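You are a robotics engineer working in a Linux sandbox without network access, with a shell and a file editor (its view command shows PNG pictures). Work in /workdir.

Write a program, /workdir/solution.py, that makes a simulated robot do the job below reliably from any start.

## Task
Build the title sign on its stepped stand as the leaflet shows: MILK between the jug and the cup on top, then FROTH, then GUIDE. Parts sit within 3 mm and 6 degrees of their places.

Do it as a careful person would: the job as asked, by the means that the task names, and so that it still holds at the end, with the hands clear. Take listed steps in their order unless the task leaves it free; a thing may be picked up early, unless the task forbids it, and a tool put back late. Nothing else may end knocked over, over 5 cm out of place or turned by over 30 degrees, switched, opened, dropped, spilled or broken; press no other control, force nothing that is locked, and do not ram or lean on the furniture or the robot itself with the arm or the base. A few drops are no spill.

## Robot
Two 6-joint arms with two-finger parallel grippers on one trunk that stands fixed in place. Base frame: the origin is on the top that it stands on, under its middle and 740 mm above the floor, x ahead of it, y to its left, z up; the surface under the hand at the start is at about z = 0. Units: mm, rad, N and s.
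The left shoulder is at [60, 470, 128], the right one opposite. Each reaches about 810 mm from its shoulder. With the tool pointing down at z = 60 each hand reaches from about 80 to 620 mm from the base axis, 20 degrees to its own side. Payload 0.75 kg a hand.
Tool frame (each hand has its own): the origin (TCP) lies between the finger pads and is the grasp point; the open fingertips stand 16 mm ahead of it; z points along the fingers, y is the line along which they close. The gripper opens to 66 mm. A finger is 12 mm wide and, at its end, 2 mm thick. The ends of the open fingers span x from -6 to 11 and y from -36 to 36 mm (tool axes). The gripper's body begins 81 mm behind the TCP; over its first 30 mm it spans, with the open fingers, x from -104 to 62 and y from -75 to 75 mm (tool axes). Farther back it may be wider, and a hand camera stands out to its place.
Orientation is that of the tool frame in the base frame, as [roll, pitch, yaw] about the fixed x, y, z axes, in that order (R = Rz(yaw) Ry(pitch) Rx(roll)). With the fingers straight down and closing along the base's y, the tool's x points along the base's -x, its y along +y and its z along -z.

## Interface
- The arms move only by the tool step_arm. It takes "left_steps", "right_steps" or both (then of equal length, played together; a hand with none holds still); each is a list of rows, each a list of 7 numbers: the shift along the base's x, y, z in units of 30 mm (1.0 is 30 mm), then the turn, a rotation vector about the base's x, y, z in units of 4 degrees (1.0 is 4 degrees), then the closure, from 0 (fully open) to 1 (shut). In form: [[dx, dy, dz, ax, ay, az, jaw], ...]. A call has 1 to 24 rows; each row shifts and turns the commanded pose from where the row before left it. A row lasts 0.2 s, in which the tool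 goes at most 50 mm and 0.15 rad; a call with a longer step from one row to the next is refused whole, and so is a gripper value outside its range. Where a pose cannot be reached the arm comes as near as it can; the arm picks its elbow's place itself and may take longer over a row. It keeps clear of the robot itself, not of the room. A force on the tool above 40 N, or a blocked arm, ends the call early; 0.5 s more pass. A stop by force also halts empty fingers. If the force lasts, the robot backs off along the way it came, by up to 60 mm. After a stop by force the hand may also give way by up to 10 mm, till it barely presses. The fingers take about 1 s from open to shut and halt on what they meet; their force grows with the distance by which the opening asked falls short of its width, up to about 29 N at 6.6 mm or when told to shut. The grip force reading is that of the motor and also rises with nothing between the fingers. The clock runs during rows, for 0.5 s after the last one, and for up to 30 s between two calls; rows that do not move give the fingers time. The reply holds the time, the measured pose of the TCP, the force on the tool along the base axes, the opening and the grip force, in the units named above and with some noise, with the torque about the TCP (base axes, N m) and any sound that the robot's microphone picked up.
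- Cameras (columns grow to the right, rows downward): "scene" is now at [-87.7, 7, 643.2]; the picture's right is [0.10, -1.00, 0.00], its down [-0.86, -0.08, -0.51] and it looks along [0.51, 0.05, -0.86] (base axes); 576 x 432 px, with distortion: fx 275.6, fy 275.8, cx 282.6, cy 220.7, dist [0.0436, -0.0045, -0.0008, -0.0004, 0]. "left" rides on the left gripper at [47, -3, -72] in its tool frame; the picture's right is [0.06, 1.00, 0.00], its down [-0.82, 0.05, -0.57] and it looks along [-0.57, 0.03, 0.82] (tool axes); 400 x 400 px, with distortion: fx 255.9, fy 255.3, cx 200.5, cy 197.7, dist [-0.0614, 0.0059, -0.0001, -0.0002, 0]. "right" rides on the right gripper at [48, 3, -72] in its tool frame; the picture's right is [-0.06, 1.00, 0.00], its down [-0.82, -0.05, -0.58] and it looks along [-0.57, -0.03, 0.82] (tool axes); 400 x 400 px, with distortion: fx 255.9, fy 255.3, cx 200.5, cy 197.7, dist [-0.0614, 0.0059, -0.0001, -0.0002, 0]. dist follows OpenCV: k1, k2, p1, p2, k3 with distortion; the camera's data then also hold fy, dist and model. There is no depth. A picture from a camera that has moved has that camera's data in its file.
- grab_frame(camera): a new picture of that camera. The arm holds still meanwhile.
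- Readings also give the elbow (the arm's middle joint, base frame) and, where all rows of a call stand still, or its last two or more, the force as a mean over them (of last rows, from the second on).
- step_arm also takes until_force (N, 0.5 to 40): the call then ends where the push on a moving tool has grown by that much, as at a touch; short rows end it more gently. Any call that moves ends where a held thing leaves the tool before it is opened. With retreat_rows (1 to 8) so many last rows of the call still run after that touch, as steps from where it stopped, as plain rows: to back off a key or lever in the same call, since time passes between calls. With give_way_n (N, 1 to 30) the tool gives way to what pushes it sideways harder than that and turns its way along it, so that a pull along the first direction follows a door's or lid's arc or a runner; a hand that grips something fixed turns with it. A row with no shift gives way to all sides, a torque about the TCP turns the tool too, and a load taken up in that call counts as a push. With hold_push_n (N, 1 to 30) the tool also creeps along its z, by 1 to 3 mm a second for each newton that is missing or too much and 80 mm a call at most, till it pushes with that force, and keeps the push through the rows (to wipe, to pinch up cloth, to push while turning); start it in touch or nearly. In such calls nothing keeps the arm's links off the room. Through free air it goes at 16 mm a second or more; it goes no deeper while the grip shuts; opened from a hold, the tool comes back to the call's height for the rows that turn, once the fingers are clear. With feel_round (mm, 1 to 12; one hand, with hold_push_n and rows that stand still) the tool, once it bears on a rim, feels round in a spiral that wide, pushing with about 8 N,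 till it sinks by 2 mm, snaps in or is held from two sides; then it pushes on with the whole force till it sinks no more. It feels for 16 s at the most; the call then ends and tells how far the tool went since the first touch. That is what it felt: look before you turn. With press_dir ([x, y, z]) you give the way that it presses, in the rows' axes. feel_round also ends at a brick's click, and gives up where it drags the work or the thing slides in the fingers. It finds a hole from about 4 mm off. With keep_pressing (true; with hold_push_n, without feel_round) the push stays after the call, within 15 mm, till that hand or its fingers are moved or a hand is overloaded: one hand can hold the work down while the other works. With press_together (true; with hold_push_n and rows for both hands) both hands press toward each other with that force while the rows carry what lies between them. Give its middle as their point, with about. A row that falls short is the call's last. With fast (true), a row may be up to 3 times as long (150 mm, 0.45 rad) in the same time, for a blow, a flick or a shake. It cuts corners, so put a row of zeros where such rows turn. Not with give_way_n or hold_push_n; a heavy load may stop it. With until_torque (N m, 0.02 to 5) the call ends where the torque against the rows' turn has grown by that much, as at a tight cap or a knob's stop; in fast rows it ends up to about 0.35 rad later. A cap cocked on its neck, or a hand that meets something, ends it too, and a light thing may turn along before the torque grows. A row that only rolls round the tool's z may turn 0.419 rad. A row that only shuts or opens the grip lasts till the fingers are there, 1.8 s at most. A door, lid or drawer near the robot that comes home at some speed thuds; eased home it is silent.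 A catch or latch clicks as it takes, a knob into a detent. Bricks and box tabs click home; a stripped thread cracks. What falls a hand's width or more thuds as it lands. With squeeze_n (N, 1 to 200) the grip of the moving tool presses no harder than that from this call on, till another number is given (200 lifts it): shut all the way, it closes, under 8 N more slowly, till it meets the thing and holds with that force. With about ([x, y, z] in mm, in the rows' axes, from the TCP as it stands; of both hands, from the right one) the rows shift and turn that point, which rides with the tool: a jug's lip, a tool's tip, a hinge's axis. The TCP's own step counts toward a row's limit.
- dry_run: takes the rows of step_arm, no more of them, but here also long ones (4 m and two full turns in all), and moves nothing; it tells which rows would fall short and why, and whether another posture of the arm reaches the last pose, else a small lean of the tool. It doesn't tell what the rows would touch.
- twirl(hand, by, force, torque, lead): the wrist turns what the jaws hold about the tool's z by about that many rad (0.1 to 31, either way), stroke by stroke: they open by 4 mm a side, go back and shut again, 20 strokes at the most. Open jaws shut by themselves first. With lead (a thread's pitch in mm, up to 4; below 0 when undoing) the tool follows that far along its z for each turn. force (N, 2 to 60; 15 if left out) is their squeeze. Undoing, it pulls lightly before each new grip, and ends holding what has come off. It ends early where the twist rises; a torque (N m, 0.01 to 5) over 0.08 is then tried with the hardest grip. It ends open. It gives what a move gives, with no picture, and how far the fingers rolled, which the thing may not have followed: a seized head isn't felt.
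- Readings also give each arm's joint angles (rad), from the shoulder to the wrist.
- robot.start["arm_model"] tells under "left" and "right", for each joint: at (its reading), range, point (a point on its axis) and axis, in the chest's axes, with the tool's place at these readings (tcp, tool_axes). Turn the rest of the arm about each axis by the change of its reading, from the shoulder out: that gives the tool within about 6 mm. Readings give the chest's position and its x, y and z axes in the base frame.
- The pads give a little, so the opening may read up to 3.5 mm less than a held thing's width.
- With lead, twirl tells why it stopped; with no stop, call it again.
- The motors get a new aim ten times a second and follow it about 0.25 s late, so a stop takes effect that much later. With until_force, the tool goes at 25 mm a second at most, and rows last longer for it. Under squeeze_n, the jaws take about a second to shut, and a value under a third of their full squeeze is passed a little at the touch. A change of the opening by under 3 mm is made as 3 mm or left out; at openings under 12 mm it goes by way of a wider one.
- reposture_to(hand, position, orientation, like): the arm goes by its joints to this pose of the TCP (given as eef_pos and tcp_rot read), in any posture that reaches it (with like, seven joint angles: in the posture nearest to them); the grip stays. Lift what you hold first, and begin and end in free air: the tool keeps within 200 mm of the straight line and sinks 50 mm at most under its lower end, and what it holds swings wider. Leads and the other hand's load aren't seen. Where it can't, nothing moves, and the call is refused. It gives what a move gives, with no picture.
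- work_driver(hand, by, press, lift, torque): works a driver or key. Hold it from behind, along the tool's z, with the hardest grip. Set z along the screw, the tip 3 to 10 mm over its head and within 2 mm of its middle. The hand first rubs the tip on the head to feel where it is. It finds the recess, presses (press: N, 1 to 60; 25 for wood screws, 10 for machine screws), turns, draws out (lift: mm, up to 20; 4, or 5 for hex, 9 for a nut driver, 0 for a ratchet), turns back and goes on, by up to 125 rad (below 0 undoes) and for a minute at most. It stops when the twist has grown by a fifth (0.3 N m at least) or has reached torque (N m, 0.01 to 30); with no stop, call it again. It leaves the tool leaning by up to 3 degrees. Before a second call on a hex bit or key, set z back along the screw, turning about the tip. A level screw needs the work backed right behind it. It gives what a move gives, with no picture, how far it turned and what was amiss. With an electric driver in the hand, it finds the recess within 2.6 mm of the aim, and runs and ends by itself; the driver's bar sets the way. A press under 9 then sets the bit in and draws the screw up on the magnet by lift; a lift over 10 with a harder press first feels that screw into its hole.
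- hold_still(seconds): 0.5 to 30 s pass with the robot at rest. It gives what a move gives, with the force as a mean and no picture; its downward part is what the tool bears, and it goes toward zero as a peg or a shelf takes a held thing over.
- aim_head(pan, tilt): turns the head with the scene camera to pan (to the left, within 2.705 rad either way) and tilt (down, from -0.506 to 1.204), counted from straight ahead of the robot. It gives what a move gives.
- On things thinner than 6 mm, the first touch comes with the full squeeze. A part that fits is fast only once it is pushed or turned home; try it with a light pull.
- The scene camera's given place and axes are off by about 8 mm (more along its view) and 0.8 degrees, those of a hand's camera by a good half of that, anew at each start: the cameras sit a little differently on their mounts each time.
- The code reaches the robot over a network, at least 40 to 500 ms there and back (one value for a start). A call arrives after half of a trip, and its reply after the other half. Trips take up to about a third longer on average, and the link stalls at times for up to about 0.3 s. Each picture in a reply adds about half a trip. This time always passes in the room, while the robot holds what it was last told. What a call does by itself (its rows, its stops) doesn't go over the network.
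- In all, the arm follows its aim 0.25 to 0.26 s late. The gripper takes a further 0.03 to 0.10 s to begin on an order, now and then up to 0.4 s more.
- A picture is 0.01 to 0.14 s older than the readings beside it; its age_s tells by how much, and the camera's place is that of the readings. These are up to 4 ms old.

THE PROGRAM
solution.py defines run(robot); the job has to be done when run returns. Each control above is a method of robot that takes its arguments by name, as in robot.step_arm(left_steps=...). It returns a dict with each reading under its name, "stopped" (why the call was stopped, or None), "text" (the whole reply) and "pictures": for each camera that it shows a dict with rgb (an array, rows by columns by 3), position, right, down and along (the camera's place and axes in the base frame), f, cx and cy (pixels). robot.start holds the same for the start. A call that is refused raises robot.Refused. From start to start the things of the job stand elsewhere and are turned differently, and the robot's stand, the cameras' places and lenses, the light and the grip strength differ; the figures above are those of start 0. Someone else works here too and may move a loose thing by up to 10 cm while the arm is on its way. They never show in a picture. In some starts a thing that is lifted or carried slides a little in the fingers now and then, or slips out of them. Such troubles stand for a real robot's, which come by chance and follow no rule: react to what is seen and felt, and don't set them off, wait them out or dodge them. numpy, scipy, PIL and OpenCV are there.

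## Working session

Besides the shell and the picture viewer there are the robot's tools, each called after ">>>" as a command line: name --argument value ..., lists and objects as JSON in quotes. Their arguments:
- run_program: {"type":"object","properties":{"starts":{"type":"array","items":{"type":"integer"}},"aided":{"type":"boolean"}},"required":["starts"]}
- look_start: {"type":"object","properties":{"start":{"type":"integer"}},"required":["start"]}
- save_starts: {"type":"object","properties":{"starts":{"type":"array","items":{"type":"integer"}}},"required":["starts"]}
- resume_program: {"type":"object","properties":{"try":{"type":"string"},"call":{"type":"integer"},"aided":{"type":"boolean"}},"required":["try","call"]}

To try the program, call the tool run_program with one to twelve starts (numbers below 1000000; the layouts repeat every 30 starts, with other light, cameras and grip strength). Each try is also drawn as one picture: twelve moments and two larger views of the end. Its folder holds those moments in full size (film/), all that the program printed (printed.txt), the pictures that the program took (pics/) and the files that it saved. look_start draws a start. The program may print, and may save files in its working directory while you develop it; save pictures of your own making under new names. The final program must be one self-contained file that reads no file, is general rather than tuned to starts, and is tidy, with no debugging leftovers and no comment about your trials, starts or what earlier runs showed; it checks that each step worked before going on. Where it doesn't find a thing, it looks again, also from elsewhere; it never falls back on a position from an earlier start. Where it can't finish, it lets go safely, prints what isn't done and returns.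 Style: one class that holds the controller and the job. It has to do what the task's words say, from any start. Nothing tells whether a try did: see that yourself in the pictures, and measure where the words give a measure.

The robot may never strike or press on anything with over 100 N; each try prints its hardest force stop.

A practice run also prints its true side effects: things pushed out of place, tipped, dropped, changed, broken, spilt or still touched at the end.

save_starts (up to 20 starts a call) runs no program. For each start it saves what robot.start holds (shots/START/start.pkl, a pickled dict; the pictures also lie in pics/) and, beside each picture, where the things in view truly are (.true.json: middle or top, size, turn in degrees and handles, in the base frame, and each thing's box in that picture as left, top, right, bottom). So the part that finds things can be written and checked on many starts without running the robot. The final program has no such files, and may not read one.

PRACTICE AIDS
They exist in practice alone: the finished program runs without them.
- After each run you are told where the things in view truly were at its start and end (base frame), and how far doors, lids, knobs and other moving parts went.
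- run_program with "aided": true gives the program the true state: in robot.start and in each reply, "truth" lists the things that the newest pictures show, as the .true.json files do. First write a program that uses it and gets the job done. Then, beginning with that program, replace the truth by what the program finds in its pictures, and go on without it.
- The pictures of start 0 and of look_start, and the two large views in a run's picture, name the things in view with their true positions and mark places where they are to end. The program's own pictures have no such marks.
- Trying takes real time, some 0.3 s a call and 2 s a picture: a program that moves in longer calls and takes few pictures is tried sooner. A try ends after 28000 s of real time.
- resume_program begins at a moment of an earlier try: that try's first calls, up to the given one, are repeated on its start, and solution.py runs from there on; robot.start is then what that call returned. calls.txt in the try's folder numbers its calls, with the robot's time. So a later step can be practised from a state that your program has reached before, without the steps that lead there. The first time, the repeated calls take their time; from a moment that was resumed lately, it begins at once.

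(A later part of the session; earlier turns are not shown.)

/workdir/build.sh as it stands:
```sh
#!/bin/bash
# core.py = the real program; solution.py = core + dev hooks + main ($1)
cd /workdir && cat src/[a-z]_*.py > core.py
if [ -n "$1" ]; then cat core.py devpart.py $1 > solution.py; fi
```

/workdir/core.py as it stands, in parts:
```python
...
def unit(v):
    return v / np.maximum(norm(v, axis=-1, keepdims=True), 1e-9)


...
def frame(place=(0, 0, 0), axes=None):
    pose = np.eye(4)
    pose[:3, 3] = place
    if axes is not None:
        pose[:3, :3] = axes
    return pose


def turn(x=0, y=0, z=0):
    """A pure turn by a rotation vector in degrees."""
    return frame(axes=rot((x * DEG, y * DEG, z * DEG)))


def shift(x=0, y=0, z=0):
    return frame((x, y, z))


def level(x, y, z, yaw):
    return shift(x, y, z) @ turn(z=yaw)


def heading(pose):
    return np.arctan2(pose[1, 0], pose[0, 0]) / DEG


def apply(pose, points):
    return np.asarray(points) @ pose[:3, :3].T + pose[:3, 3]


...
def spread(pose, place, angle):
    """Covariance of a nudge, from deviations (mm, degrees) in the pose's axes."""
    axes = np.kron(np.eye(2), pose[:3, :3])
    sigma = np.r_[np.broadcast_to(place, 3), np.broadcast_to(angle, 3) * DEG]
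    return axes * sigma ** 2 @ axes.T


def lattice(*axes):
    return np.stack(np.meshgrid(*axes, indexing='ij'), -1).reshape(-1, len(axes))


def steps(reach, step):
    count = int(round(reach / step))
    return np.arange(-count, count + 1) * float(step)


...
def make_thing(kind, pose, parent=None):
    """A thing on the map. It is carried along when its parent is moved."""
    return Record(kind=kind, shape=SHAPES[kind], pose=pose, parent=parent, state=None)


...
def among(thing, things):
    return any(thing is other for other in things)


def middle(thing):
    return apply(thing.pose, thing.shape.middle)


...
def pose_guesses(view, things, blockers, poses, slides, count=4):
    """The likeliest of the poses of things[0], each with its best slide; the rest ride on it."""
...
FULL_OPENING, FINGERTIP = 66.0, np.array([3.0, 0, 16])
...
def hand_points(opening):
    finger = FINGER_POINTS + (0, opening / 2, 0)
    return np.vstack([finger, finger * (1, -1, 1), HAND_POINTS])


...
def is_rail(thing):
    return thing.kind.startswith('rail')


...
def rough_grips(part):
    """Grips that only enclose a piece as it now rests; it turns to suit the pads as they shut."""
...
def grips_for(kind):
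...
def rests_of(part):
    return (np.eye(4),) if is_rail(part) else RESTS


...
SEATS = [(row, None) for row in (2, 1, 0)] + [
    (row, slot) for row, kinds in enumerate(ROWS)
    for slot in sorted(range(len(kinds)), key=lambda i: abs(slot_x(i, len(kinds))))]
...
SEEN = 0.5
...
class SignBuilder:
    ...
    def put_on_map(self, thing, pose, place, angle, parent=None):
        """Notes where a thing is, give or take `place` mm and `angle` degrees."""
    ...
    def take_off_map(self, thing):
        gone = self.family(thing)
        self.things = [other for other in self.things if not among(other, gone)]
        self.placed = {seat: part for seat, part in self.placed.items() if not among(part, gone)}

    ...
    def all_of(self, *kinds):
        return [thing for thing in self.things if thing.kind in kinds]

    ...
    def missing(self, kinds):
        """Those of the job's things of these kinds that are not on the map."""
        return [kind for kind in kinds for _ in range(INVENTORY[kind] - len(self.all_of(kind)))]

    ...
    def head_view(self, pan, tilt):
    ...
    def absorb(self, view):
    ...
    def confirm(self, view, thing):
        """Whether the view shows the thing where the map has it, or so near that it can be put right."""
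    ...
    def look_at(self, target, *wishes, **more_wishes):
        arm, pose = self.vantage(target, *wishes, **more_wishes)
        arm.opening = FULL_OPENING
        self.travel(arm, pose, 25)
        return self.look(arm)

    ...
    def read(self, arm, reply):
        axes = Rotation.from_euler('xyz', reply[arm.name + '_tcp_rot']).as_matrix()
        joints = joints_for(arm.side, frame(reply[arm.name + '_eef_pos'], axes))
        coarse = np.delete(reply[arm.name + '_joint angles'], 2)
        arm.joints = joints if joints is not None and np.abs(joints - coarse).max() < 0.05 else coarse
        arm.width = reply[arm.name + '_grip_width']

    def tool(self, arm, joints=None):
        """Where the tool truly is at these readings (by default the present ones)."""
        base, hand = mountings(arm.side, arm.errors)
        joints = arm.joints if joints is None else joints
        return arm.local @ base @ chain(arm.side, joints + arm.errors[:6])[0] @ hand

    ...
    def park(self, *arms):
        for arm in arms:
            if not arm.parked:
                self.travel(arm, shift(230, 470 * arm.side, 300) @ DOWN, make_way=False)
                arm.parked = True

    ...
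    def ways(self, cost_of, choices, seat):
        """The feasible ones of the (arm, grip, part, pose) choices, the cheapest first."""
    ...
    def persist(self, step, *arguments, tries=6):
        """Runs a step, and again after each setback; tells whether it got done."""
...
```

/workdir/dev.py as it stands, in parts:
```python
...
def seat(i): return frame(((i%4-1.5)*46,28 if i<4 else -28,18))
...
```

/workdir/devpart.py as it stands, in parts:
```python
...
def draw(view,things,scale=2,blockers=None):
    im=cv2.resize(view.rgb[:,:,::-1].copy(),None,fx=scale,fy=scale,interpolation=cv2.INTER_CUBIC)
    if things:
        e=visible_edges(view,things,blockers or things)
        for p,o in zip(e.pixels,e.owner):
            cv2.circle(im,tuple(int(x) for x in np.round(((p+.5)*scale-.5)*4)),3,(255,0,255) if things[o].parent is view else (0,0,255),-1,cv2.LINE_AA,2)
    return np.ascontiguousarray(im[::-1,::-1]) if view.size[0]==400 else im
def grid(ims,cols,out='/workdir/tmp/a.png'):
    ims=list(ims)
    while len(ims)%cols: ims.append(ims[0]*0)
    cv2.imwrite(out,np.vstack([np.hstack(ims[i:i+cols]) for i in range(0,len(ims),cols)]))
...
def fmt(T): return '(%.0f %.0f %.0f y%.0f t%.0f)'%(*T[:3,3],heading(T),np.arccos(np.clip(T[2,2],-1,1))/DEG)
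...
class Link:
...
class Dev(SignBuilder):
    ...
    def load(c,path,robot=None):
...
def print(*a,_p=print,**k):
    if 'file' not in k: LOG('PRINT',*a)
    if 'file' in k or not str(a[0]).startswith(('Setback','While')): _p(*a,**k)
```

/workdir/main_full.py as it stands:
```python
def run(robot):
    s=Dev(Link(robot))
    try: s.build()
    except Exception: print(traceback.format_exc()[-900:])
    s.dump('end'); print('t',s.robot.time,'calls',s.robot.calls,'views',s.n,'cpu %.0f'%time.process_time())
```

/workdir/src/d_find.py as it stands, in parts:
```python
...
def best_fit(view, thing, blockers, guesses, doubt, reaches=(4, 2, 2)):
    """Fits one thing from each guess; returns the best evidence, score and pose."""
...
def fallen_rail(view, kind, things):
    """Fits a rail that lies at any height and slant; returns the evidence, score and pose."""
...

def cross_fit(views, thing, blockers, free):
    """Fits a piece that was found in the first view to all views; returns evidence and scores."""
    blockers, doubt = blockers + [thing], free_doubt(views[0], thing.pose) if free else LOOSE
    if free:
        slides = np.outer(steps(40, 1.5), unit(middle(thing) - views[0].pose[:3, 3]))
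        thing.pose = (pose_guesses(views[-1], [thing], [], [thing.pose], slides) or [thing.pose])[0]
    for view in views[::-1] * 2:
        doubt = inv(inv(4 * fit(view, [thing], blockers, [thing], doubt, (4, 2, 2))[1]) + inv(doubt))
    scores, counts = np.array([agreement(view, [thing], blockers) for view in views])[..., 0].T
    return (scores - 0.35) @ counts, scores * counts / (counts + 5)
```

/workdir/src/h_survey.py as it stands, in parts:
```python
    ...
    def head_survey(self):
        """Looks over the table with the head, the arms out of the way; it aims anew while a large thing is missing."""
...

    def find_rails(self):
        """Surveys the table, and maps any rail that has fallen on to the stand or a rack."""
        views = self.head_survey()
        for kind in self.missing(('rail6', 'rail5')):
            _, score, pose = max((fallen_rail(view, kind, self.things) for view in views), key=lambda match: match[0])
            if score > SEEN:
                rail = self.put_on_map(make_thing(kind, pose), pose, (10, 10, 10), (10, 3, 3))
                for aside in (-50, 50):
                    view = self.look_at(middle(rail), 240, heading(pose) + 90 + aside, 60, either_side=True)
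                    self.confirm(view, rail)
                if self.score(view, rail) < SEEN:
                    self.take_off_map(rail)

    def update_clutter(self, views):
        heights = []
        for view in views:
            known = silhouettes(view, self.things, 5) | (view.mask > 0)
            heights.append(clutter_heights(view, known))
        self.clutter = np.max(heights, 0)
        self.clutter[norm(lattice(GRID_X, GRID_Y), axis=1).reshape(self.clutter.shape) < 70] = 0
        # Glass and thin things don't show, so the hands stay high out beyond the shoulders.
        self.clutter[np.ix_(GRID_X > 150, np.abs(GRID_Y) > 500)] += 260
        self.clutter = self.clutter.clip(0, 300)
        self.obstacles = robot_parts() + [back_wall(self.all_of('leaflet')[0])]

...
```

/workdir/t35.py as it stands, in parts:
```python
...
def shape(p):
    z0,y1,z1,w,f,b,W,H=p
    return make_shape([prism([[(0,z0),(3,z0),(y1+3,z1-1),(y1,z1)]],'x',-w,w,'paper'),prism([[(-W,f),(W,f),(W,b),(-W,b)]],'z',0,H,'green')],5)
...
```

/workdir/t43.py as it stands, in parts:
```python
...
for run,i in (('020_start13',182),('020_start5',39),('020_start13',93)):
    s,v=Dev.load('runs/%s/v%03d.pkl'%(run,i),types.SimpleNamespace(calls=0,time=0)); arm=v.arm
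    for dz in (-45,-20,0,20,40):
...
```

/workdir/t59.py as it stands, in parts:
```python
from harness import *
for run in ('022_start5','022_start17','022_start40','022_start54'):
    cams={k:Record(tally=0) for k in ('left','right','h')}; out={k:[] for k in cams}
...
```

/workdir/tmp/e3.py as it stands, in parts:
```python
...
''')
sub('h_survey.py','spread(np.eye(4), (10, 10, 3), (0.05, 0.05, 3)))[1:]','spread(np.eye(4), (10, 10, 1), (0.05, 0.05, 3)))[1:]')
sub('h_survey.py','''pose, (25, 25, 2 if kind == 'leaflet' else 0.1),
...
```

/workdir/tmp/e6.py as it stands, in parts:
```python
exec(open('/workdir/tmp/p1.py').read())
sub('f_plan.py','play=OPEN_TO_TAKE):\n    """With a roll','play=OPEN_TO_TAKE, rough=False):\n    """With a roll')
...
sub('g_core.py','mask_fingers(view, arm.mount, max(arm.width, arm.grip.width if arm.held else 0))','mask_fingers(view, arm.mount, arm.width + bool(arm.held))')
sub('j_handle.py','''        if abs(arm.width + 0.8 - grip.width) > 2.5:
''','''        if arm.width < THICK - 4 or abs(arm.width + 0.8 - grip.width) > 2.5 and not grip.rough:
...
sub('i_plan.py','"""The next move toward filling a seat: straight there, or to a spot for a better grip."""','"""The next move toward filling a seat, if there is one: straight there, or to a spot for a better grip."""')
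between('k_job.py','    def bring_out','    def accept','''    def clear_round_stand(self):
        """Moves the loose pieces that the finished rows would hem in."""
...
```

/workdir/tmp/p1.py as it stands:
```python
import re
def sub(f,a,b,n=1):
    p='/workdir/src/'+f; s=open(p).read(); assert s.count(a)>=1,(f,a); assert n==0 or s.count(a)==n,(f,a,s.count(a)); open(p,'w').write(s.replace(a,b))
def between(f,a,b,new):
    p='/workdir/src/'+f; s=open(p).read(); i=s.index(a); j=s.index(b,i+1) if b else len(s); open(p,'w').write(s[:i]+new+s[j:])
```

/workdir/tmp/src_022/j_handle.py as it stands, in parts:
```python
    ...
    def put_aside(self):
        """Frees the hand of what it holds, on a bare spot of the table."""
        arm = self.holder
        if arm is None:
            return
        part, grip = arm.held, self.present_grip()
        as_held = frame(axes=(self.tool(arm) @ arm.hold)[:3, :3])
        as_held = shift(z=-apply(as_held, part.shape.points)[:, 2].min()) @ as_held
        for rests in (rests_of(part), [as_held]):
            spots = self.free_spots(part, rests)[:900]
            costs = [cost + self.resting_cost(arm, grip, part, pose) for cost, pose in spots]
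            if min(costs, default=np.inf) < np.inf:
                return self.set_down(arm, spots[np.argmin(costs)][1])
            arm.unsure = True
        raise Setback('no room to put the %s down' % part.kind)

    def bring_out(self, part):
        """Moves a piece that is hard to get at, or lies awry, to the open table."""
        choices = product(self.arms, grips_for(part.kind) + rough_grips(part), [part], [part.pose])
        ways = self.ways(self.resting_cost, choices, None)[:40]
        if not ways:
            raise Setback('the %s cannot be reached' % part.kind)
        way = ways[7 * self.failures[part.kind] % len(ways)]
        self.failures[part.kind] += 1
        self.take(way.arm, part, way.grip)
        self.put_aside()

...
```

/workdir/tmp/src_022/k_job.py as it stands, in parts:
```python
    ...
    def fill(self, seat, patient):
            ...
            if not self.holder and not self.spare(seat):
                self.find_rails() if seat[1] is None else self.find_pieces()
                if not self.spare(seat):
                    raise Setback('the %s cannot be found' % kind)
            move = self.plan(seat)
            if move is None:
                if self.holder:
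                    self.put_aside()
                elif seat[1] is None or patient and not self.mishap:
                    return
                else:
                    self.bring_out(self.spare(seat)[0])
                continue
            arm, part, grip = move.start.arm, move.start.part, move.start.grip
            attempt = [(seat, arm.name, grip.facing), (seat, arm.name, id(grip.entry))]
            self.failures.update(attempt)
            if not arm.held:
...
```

View /workdir/tmp/a.png

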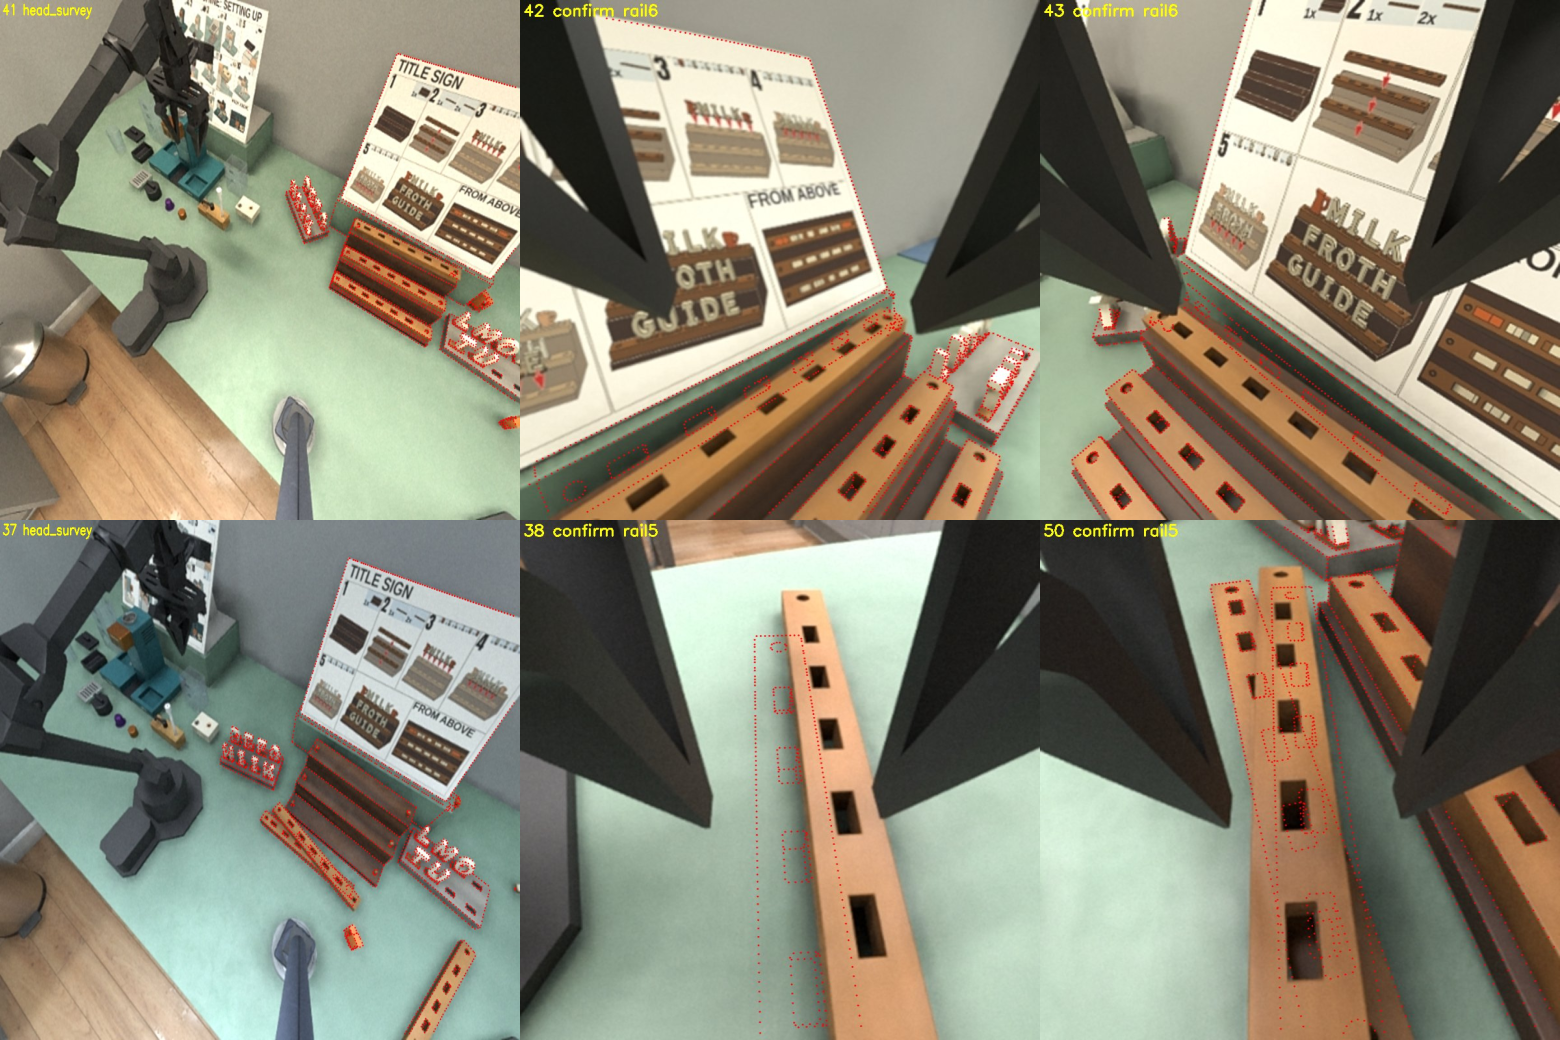

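```bash
cd /workdir && cat > tmp/e.py <<'E'
exec(open('/workdir/tmp/p1.py').read())
between('h_survey.py',"    def find_rails(self):","    def update_clutter(",'''    def find_rails(self):
        """Surveys the table; a rail that was lost may lie on something, or on its side."""
        known, views = list(self.things), self.head_survey()
        for kind in self.missing(('rail6', 'rail5')):
            _, score, pose = max((fallen_rail(view, kind, self.things) for view in views), key=lambda match: match[0])
            if score > SEEN:
                self.put_on_map(make_thing(kind, pose), pose, (10, 10, 10), (10, 3, 3))
        for rail in [rail for rail in self.all_of('rail5', 'rail6') if not among(rail, known)]:
            for aside in (-50, 50):
                view = self.look_at(middle(rail), 240, heading(rail.pose) + 90 + aside, 60, either_side=True)
                if not self.confirm(view, rail) or self.score(view, rail) < SEEN + 0.15:
                    others = [thing for thing in self.things if thing is not rail]
                    self.put_on_map(rail, rail_in_depth(view, rail, others, views[0]), (3, 3, 3), (3, 1, 1))
                    self.absorb(view)
            if self.score(view, rail) < SEEN:
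                self.take_off_map(rail)

''')
sub('d_find.py','''def cross_fit(''','''def rail_in_depth(view, rail, others, head_view):
    """The best pose for a rail in a second view; the head's view leaves its distance and roll open."""
    centre, sight = rail.pose @ frame(rail.shape.middle), unit(middle(rail) - head_view.pose[:3, 3])
    flat = level(*centre[:3, 3], heading(centre))
    poses = [frame(distance * sight) @ flat @ turn(y=slant) @ turn(x=roll) @ frame(-rail.shape.middle)
             for distance, slant, roll in product(steps(36, 4), steps(6, 3), range(-60, 91, 30))]
    slides = lattice(steps(12, 2), steps(8, 1), [0]) @ flat[:3, :3].T
    guesses = [rail.pose] + pose_guesses(view, [rail], others, poses, slides, 10)
    return best_fit(view, rail, others, guesses, spread(np.eye(4), 6, 5), (5, 3, 2, 2))[2]


def cross_fit(''')
sub('j_handle.py',"""        as_held = frame(axes=(self.tool(arm) @ arm.hold)[:3, :3])
        as_held = shift(z=-apply(as_held, part.shape.points)[:, 2].min()) @ as_held
        for rests in (rests_of(part), [as_held]):
""","""        # A rail held on its side is let go at a slant from which it falls flat.
        slants = [turn(x=48), turn(x=-48)] if is_rail(part) else [frame(axes=(self.tool(arm) @ arm.hold)[:3, :3])]
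        slants = [shift(z=-apply(slant, part.shape.points)[:, 2].min()) @ slant for slant in slants]
        for rests in (rests_of(part), slants):
""")
sub('j_handle.py','"""Moves a piece that is hard','"""Moves a part that is hard')
sub('k_job.py',"elif seat[1] is None or patient and not self.mishap:","elif patient and not self.mishap:")
E
python tmp/e.py; ./build.sh; cat > t61.py <<'E'
from harness import *
ims=[]
for run,h,i in (('022_start43',39,42),('022_start43',39,43),('022_start40',35,50),('022_start40',35,54),('022_start53',38,41),('022_start29',22,26)):
    s,v=Dev.load('runs/%s/v%03d.pkl'%(run,i)); s.__class__=SignBuilder; _,hv=Dev.load('runs/%s/v%03d.pkl'%(run,h))
    s.absorb(v)
    rails=[r for r in s.all_of('rail5','rail6') if r.parent is None]
    rail=min(rails,key=lambda r:norm((middle(r)-apply(v.pose,(0,0,200)))))
    t=time.time(); a=fmt(rail.pose),s.score(v,rail); P=rail_in_depth(v,rail,[t for t in s.things if t is not rail],hv)
    s.put_on_map(rail,P,(3,3,3),(3,1,1)); s.absorb(v); print(run,i,rail.kind,a,fmt(rail.pose),s.score(v,rail),time.time()-t)
    ims.append(cv2.resize(draw(v,s.things),(500,500),interpolation=cv2.INTER_AREA))
grid(ims,3)
E
python t61.py; cat > t62.py <<'E'
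from harness import *
class R:
    def dry_run(s,**k): return {'text':''}
    calls=0; time=0
s,=Dev.load('runs/022_start53/plan043.pkl',R()); s.__class__=SignBuilder
rail=[r for r in s.all_of('rail5') if r.parent is None][0]; print(fmt(rail.pose))
t=time.time(); G=rough_grips(rail); print(len(G),time.time()-t)
W=s.ways(s.resting_cost,product(s.arms,grips_for('rail5')+G,[rail],[rail.pose]),None); print(len(W),time.time()-t)
for w in W[:40:4]: print(w.arm.name,'%.1f'%w.cost,'%.1f'%w.grip.width,apply(w.grip.pose,FINGERTIP).round(1),w.grip.pose[:3,1],(rail.pose@w.grip.pose)[:3,2])
w=W[0]; arm=w.arm; arm.grip=w.grip; arm.held=rail; arm.hold=inv(w.grip.pose); s.take_off_map(rail)
s.set_down=lambda a,p: print('down',fmt(p),(p@w.grip.pose)[:3,2],apply(p@w.grip.pose,hand_points(26))[:,2].min(),a.unsure)
s.put_aside(); print(time.time()-t)
E
python t62.py
```

```text
022_start43 42 rail6 ('(479 -88 125 y-87 t77)', np.float64(0.4540086422255943)) (431 -86 159 y-86 t57) 0.8814097368862195 2.3112523555755615
022_start43 43 rail6 ('(493 -87 123 y-91 t75)', np.float64(0.10687928410270013)) (499 -96 106 y-90 t62) 0.6445521363277927 2.3974926471710205
022_start40 50 rail5 ('(195 46 0 y-103 t0)', np.float64(0.011676200228682107)) (186 41 16 y-103 t0) 0.7697249899473455 2.6370959281921387
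022_start40 54 rail5 ('(195 46 0 y-103 t0)', np.float64(0.05137047753560761)) (187 41 17 y-103 t0) 0.8849026782859888 1.9392907619476318
022_start53 41 rail5 ('(132 -170 14 y-113 t90)', np.float64(0.6981397309701255)) (132 -169 14 y-113 t90) 0.7026317094507718 1.6504037380218506
022_start29 26 rail5 ('(340 24 70 y-113 t109)', np.float64(0.08401542083605171)) (353 23 38 y-114 t100) 0.821126307345654 2.030674934387207
(133 -169 14 y-113 t90)
792 0.18963122367858887
720 2.804701089859009
right 56.1 16.5 [0.  5.  8.2] [0.05 0.   1.  ] [ 0.  0. -1.]
right 57.1 17.5 [-0.8  5.1  8.7] [0.05 0.13 0.99] [-0.18 -0.12 -0.98]
right 57.5 16.6 [-1.7  4.7  8. ] [0.05 0.   1.  ] [-0.12 -0.32 -0.94]
right 57.7 18.1 [0.9 4.9 7.8] [-0.13  0.    0.99] [ 0.09  0.15 -0.98]
right 58.0 18.5 [0.8 5.  8.7] [-0.13  0.13  0.98] [-0.02  0.21 -0.98]
right 58.4 17.7 [1.8 4.9 8.9] [0.05 0.13 0.99] [ 0.    0.36 -0.93]
right 58.4 19.0 [-0.6 -3.8  9.6] [0.05 0.13 0.99] [-0.06  0.21 -0.98]
right 58.6 19.1 [-0.  -4.   8.2] [-0.13  0.    0.99] [ 0.  0. -1.]
right 58.7 17.1 [ 1.4 -3.8  7.8] [0.05 0.   1.  ] [-0.12 -0.32 -0.94]
right 58.8 18.4 [-0.   5.   8.2] [ 0.13 -0.   -0.99] [-0. -0. -1.]
down (145 175 10 y-150 t48) [-0.33  0.58 -0.74] 8.75094994238846 True
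4.1458399295806885
```

View /workdir/tmp/a.png

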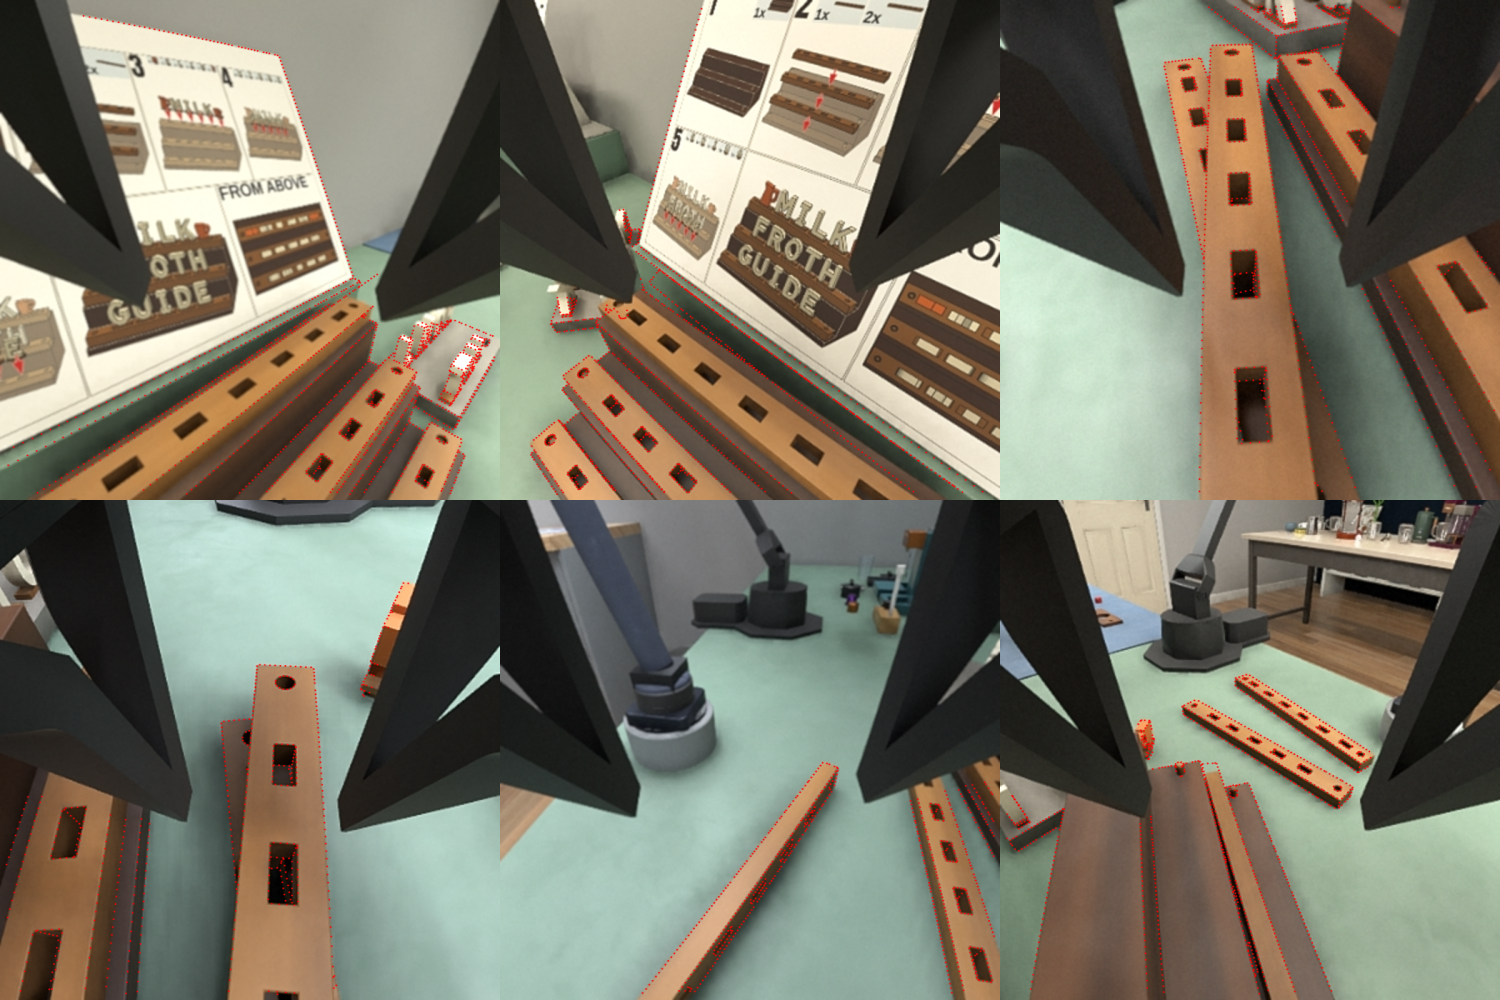

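```bash
cd /workdir && cat > tmp/e.py <<'E'
exec(open('/workdir/tmp/p1.py').read())
between('d_find.py',"    poses = [frame(distance * sight) @ flat","    return best_fit(view, rail, others, guesses",'''    slides, guesses = lattice(steps(12, 2), steps(20, 1), [0]) @ flat[:3, :3].T, [rail.pose]
    for roll in range(-60, 91, 30):
        poses = [frame(distance * sight) @ flat @ turn(y=slant) @ turn(x=roll) @ frame(-rail.shape.middle)
                 for distance, slant in product(steps(36, 4), steps(6, 3))]
        guesses += pose_guesses(view, [rail], others, poses, slides, 3)
''')
E
python tmp/e.py; ./build.sh; python t61.py
```

```text
022_start43 42 rail6 ('(479 -88 125 y-87 t77)', np.float64(0.4540086422255943)) (467 -89 106 y-86 t2) 0.7730258183975355 3.912360429763794
022_start43 43 rail6 ('(493 -87 123 y-91 t75)', np.float64(0.10687928410270013)) (485 -98 133 y-91 t63) 0.6767901834106819 3.821139097213745
022_start40 50 rail5 ('(195 46 0 y-103 t0)', np.float64(0.011676200228682107)) (186 41 16 y-103 t0) 0.7697249899473455 3.7120280265808105
022_start40 54 rail5 ('(195 46 0 y-103 t0)', np.float64(0.05137047753560761)) (187 41 17 y-103 t0) 0.8849026782859888 2.7924695014953613
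022_start53 41 rail5 ('(132 -170 14 y-113 t90)', np.float64(0.6981397309701255)) (132 -169 14 y-113 t90) 0.7013193788265838 3.008152723312378
022_start29 26 rail5 ('(340 24 70 y-113 t109)', np.float64(0.08401542083605171)) (343 29 47 y-115 t72) 0.8293150688643868 3.3880903720855713
```

```bash
cd /workdir && cat > main_resume.py <<'E'
def run(robot):
    s,v=Dev.load('/workdir/runs/022_start53/v042.pkl',Link(robot)); s.absorb(v)
    for seat in SEATS[1:3]: s.persist(s.fill,seat,True)
    s.park(*s.arms); print(list(s.placed))
E
./build.sh main_resume.py
```

```text
(no output)
```

>>> resume_program --try "022_start53" --call 117 --aided true

```text
start 53: the program ran to its end; ended at 501 s after 88 calls; force stops 0; side effects: none; picture: runs/027_start53/film.png
truly, at the start (base frame, mm): stepped sign stand middle [396.0, -79.0, 59.0], turned -84.0 degrees; five-slot rail middle [116.0, -158.0, 8.0], turned 70.0 degrees; letter g middle [361.0, 124.0, 37.0], turned -119.0 degrees; letter u middle [437.0, -318.0, 38.0], turned -98.0 degrees; letter i middle [334.0, 191.0, 38.0], turned -119.0 degrees; letter d middle [428.0, 245.0, 38.0], turned -119.0 degrees; letter e middle [406.0, 204.0, 38.0], turned -119.0 degrees; five-slot rail middle [217.0, -228.0, 8.0], turned -93.0 degrees; letter f middle [384.0, 164.0, 38.0], turned -119.0 degrees; letter o middle [486.0, -371.0, 37.0], turned -98.0 degrees; letter t middle [443.0, -273.0, 38.0], turned -98.0 degrees; letter h middle [379.0, 272.0, 38.0], turned -119.0 degrees; six-slot rail middle [275.0, -90.0, 8.0], turned -90.0 degrees; wooden jug picture middle [627.0, -408.0, 29.0], turned 92.0 degrees; letter m middle [492.0, -326.0, 38.0], turned -98.0 degrees; letter i middle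 [357.0, 232.0, 38.0], turned -119.0 degrees
truly, at the end (base frame, mm): stepped sign stand middle [396.0, -79.0, 59.0], turned -84.0 degrees; five-slot rail middle [391.0, -80.0, 68.0], turned 96.0 degrees; letter g middle [361.0, 124.0, 37.0], turned -119.0 degrees; letter u middle [437.0, -318.0, 38.0], turned -98.0 degrees; letter i middle [334.0, 191.0, 38.0], turned -119.0 degrees; letter d middle [428.0, 245.0, 38.0], turned -119.0 degrees; letter e middle [406.0, 204.0, 38.0], turned -119.0 degrees; five-slot rail middle [339.0, -85.0, 22.0], turned -84.0 degrees; letter f middle [384.0, 164.0, 38.0], turned -119.0 degrees; letter r middle [426.0, -483.0, 6.0], turned 133.0 degrees; letter o middle [486.0, -371.0, 37.0], turned -98.0 degrees; letter t middle [443.0, -273.0, 38.0], turned -98.0 degrees; letter h middle [379.0, 272.0, 38.0], turned -119.0 degrees; six-slot rail middle [443.0, -74.0, 114.0], turned -85.0 degrees; wooden jug picture middle [627.0, -408.0, 29.0], turned 92.0 degrees; letter m middle [492.0, -326.0, 38.0], turned -98.0 degrees
[(2, None), (1, None), (0, None)]
```

```bash
cd /workdir && head -36 runs/027_start53/log.txt | cut -c1-170; grep TEXT runs/027_start53/log.txt | cut -c1-110 | sort | uniq -c | sort -rn | head
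```

```text
  view 42 r run c0 t0 sc 0.78 [ 0.1  0.2 -0.   0.1 -0.  -0.1] low:
PRINT Setback: noplan rail5
     take rail5 right (133 -169 14 y-113 t90) w17 cost 37.8 ROUGH
  view 43 r take c2 t343 sc 0.89 [-0.3 -0.2 -0.   0.1 -0.   0. ] low:
     confirm rail5 0.92 -> 0.92 own 0.92
     settle [-0.1 -0.3  0.2] 1
  view 44 r take c4 t345 sc 0.85 [-0.2 -0.1  0.1  0.  -0.  -0. ] low:
     confirm rail5 0.87 -> 0.87 own 0.87
     settle [-0.1 -0.8  0.1] 1
     settle [ 0.1 -0.   0.3] 1
     shut 15.1
  view 45 r take c9 t351 sc 0.83 [ 0.  0.  0.  0.  0. -0.] low:
  view 46 r set_down c11 t360 sc 0.70 [ 0.2  0.  -0.  -0.   0.1 -0. ] low:
     settle [-1.4  0.1  1. ] 1
     press1 [-0.   7.4  6.7] -> [ 0.5  7.5  6.6 -0.1  0.   0.1]
     press1 [-0.   2.2  2. ] -> [-0.2  3.2  3.  -0.1 -0.1  0.1]
     press1 [-0.  -3.  -2.7] -> [-0.5  0.5  1.1 -0.6 -0.9  0. ]
  view 47 r release c19 t370 sc 0.69 [ 0.1  0.1  0.1 -0.1  0.   0. ] low:
  view 48 h head_survey c23 t379 sc 0.77 [ 0.3  0.2 -0.1 -0.   0.  -0. ] low:
     + rail5 (147 174 0 y-149 t0)
  view 49 h head_survey c25 t382 sc 0.81 [ 0.1 -0.1  0.3  0.   0.1 -0. ] low:
  view 50 h head_survey c27 t385 sc 0.80 [-0.1 -0.   0.1 -0.  -0.   0. ] low:
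  view 51 l find_rails c30 t394 sc 0.89 [ 0.1  0.6 -0.6  0.  -0.2 -0.2] low:
     confirm rail5 0.92 -> 0.92 own 0.92
  view 52 l find_rails c32 t400 sc 0.91 [ 0.2 -0.4 -0.5 -0.1  0.   0. ] low:
     confirm rail5 0.90 -> 0.90 own 0.90
PLAN c32 t400 (1, None) rail5 left final cost 11.9 f-1 lean 10 at [-60.   0.   5.] cpu 0.6
     take rail5 left (147 174 -0 y-149 t0) w28 cost 4.2 
  view 53 l take c34 t404 sc 0.80 [ 0.1 -0.2  0.  -0.   0.  -0. ] low:
     confirm rail5 0.79 -> 0.79 own 0.79
     settle [ 0.7 -0.1  0.2] 1
  view 54 l take c36 t405 sc 0.81 [ 0.1 -0.4  0.3 -0.  -0.   0. ] low:
     confirm rail5 0.80 -> 0.80 own 0.80
     settle [ 0.   0.7 -0.7] 1
     settle [ 0.6 -0.2  0. ] 1
     shut 27.0
```

```bash
cd /workdir && ./build.sh main_full.py && cp -r src tmp/src_028
```

```text
(no output)
```

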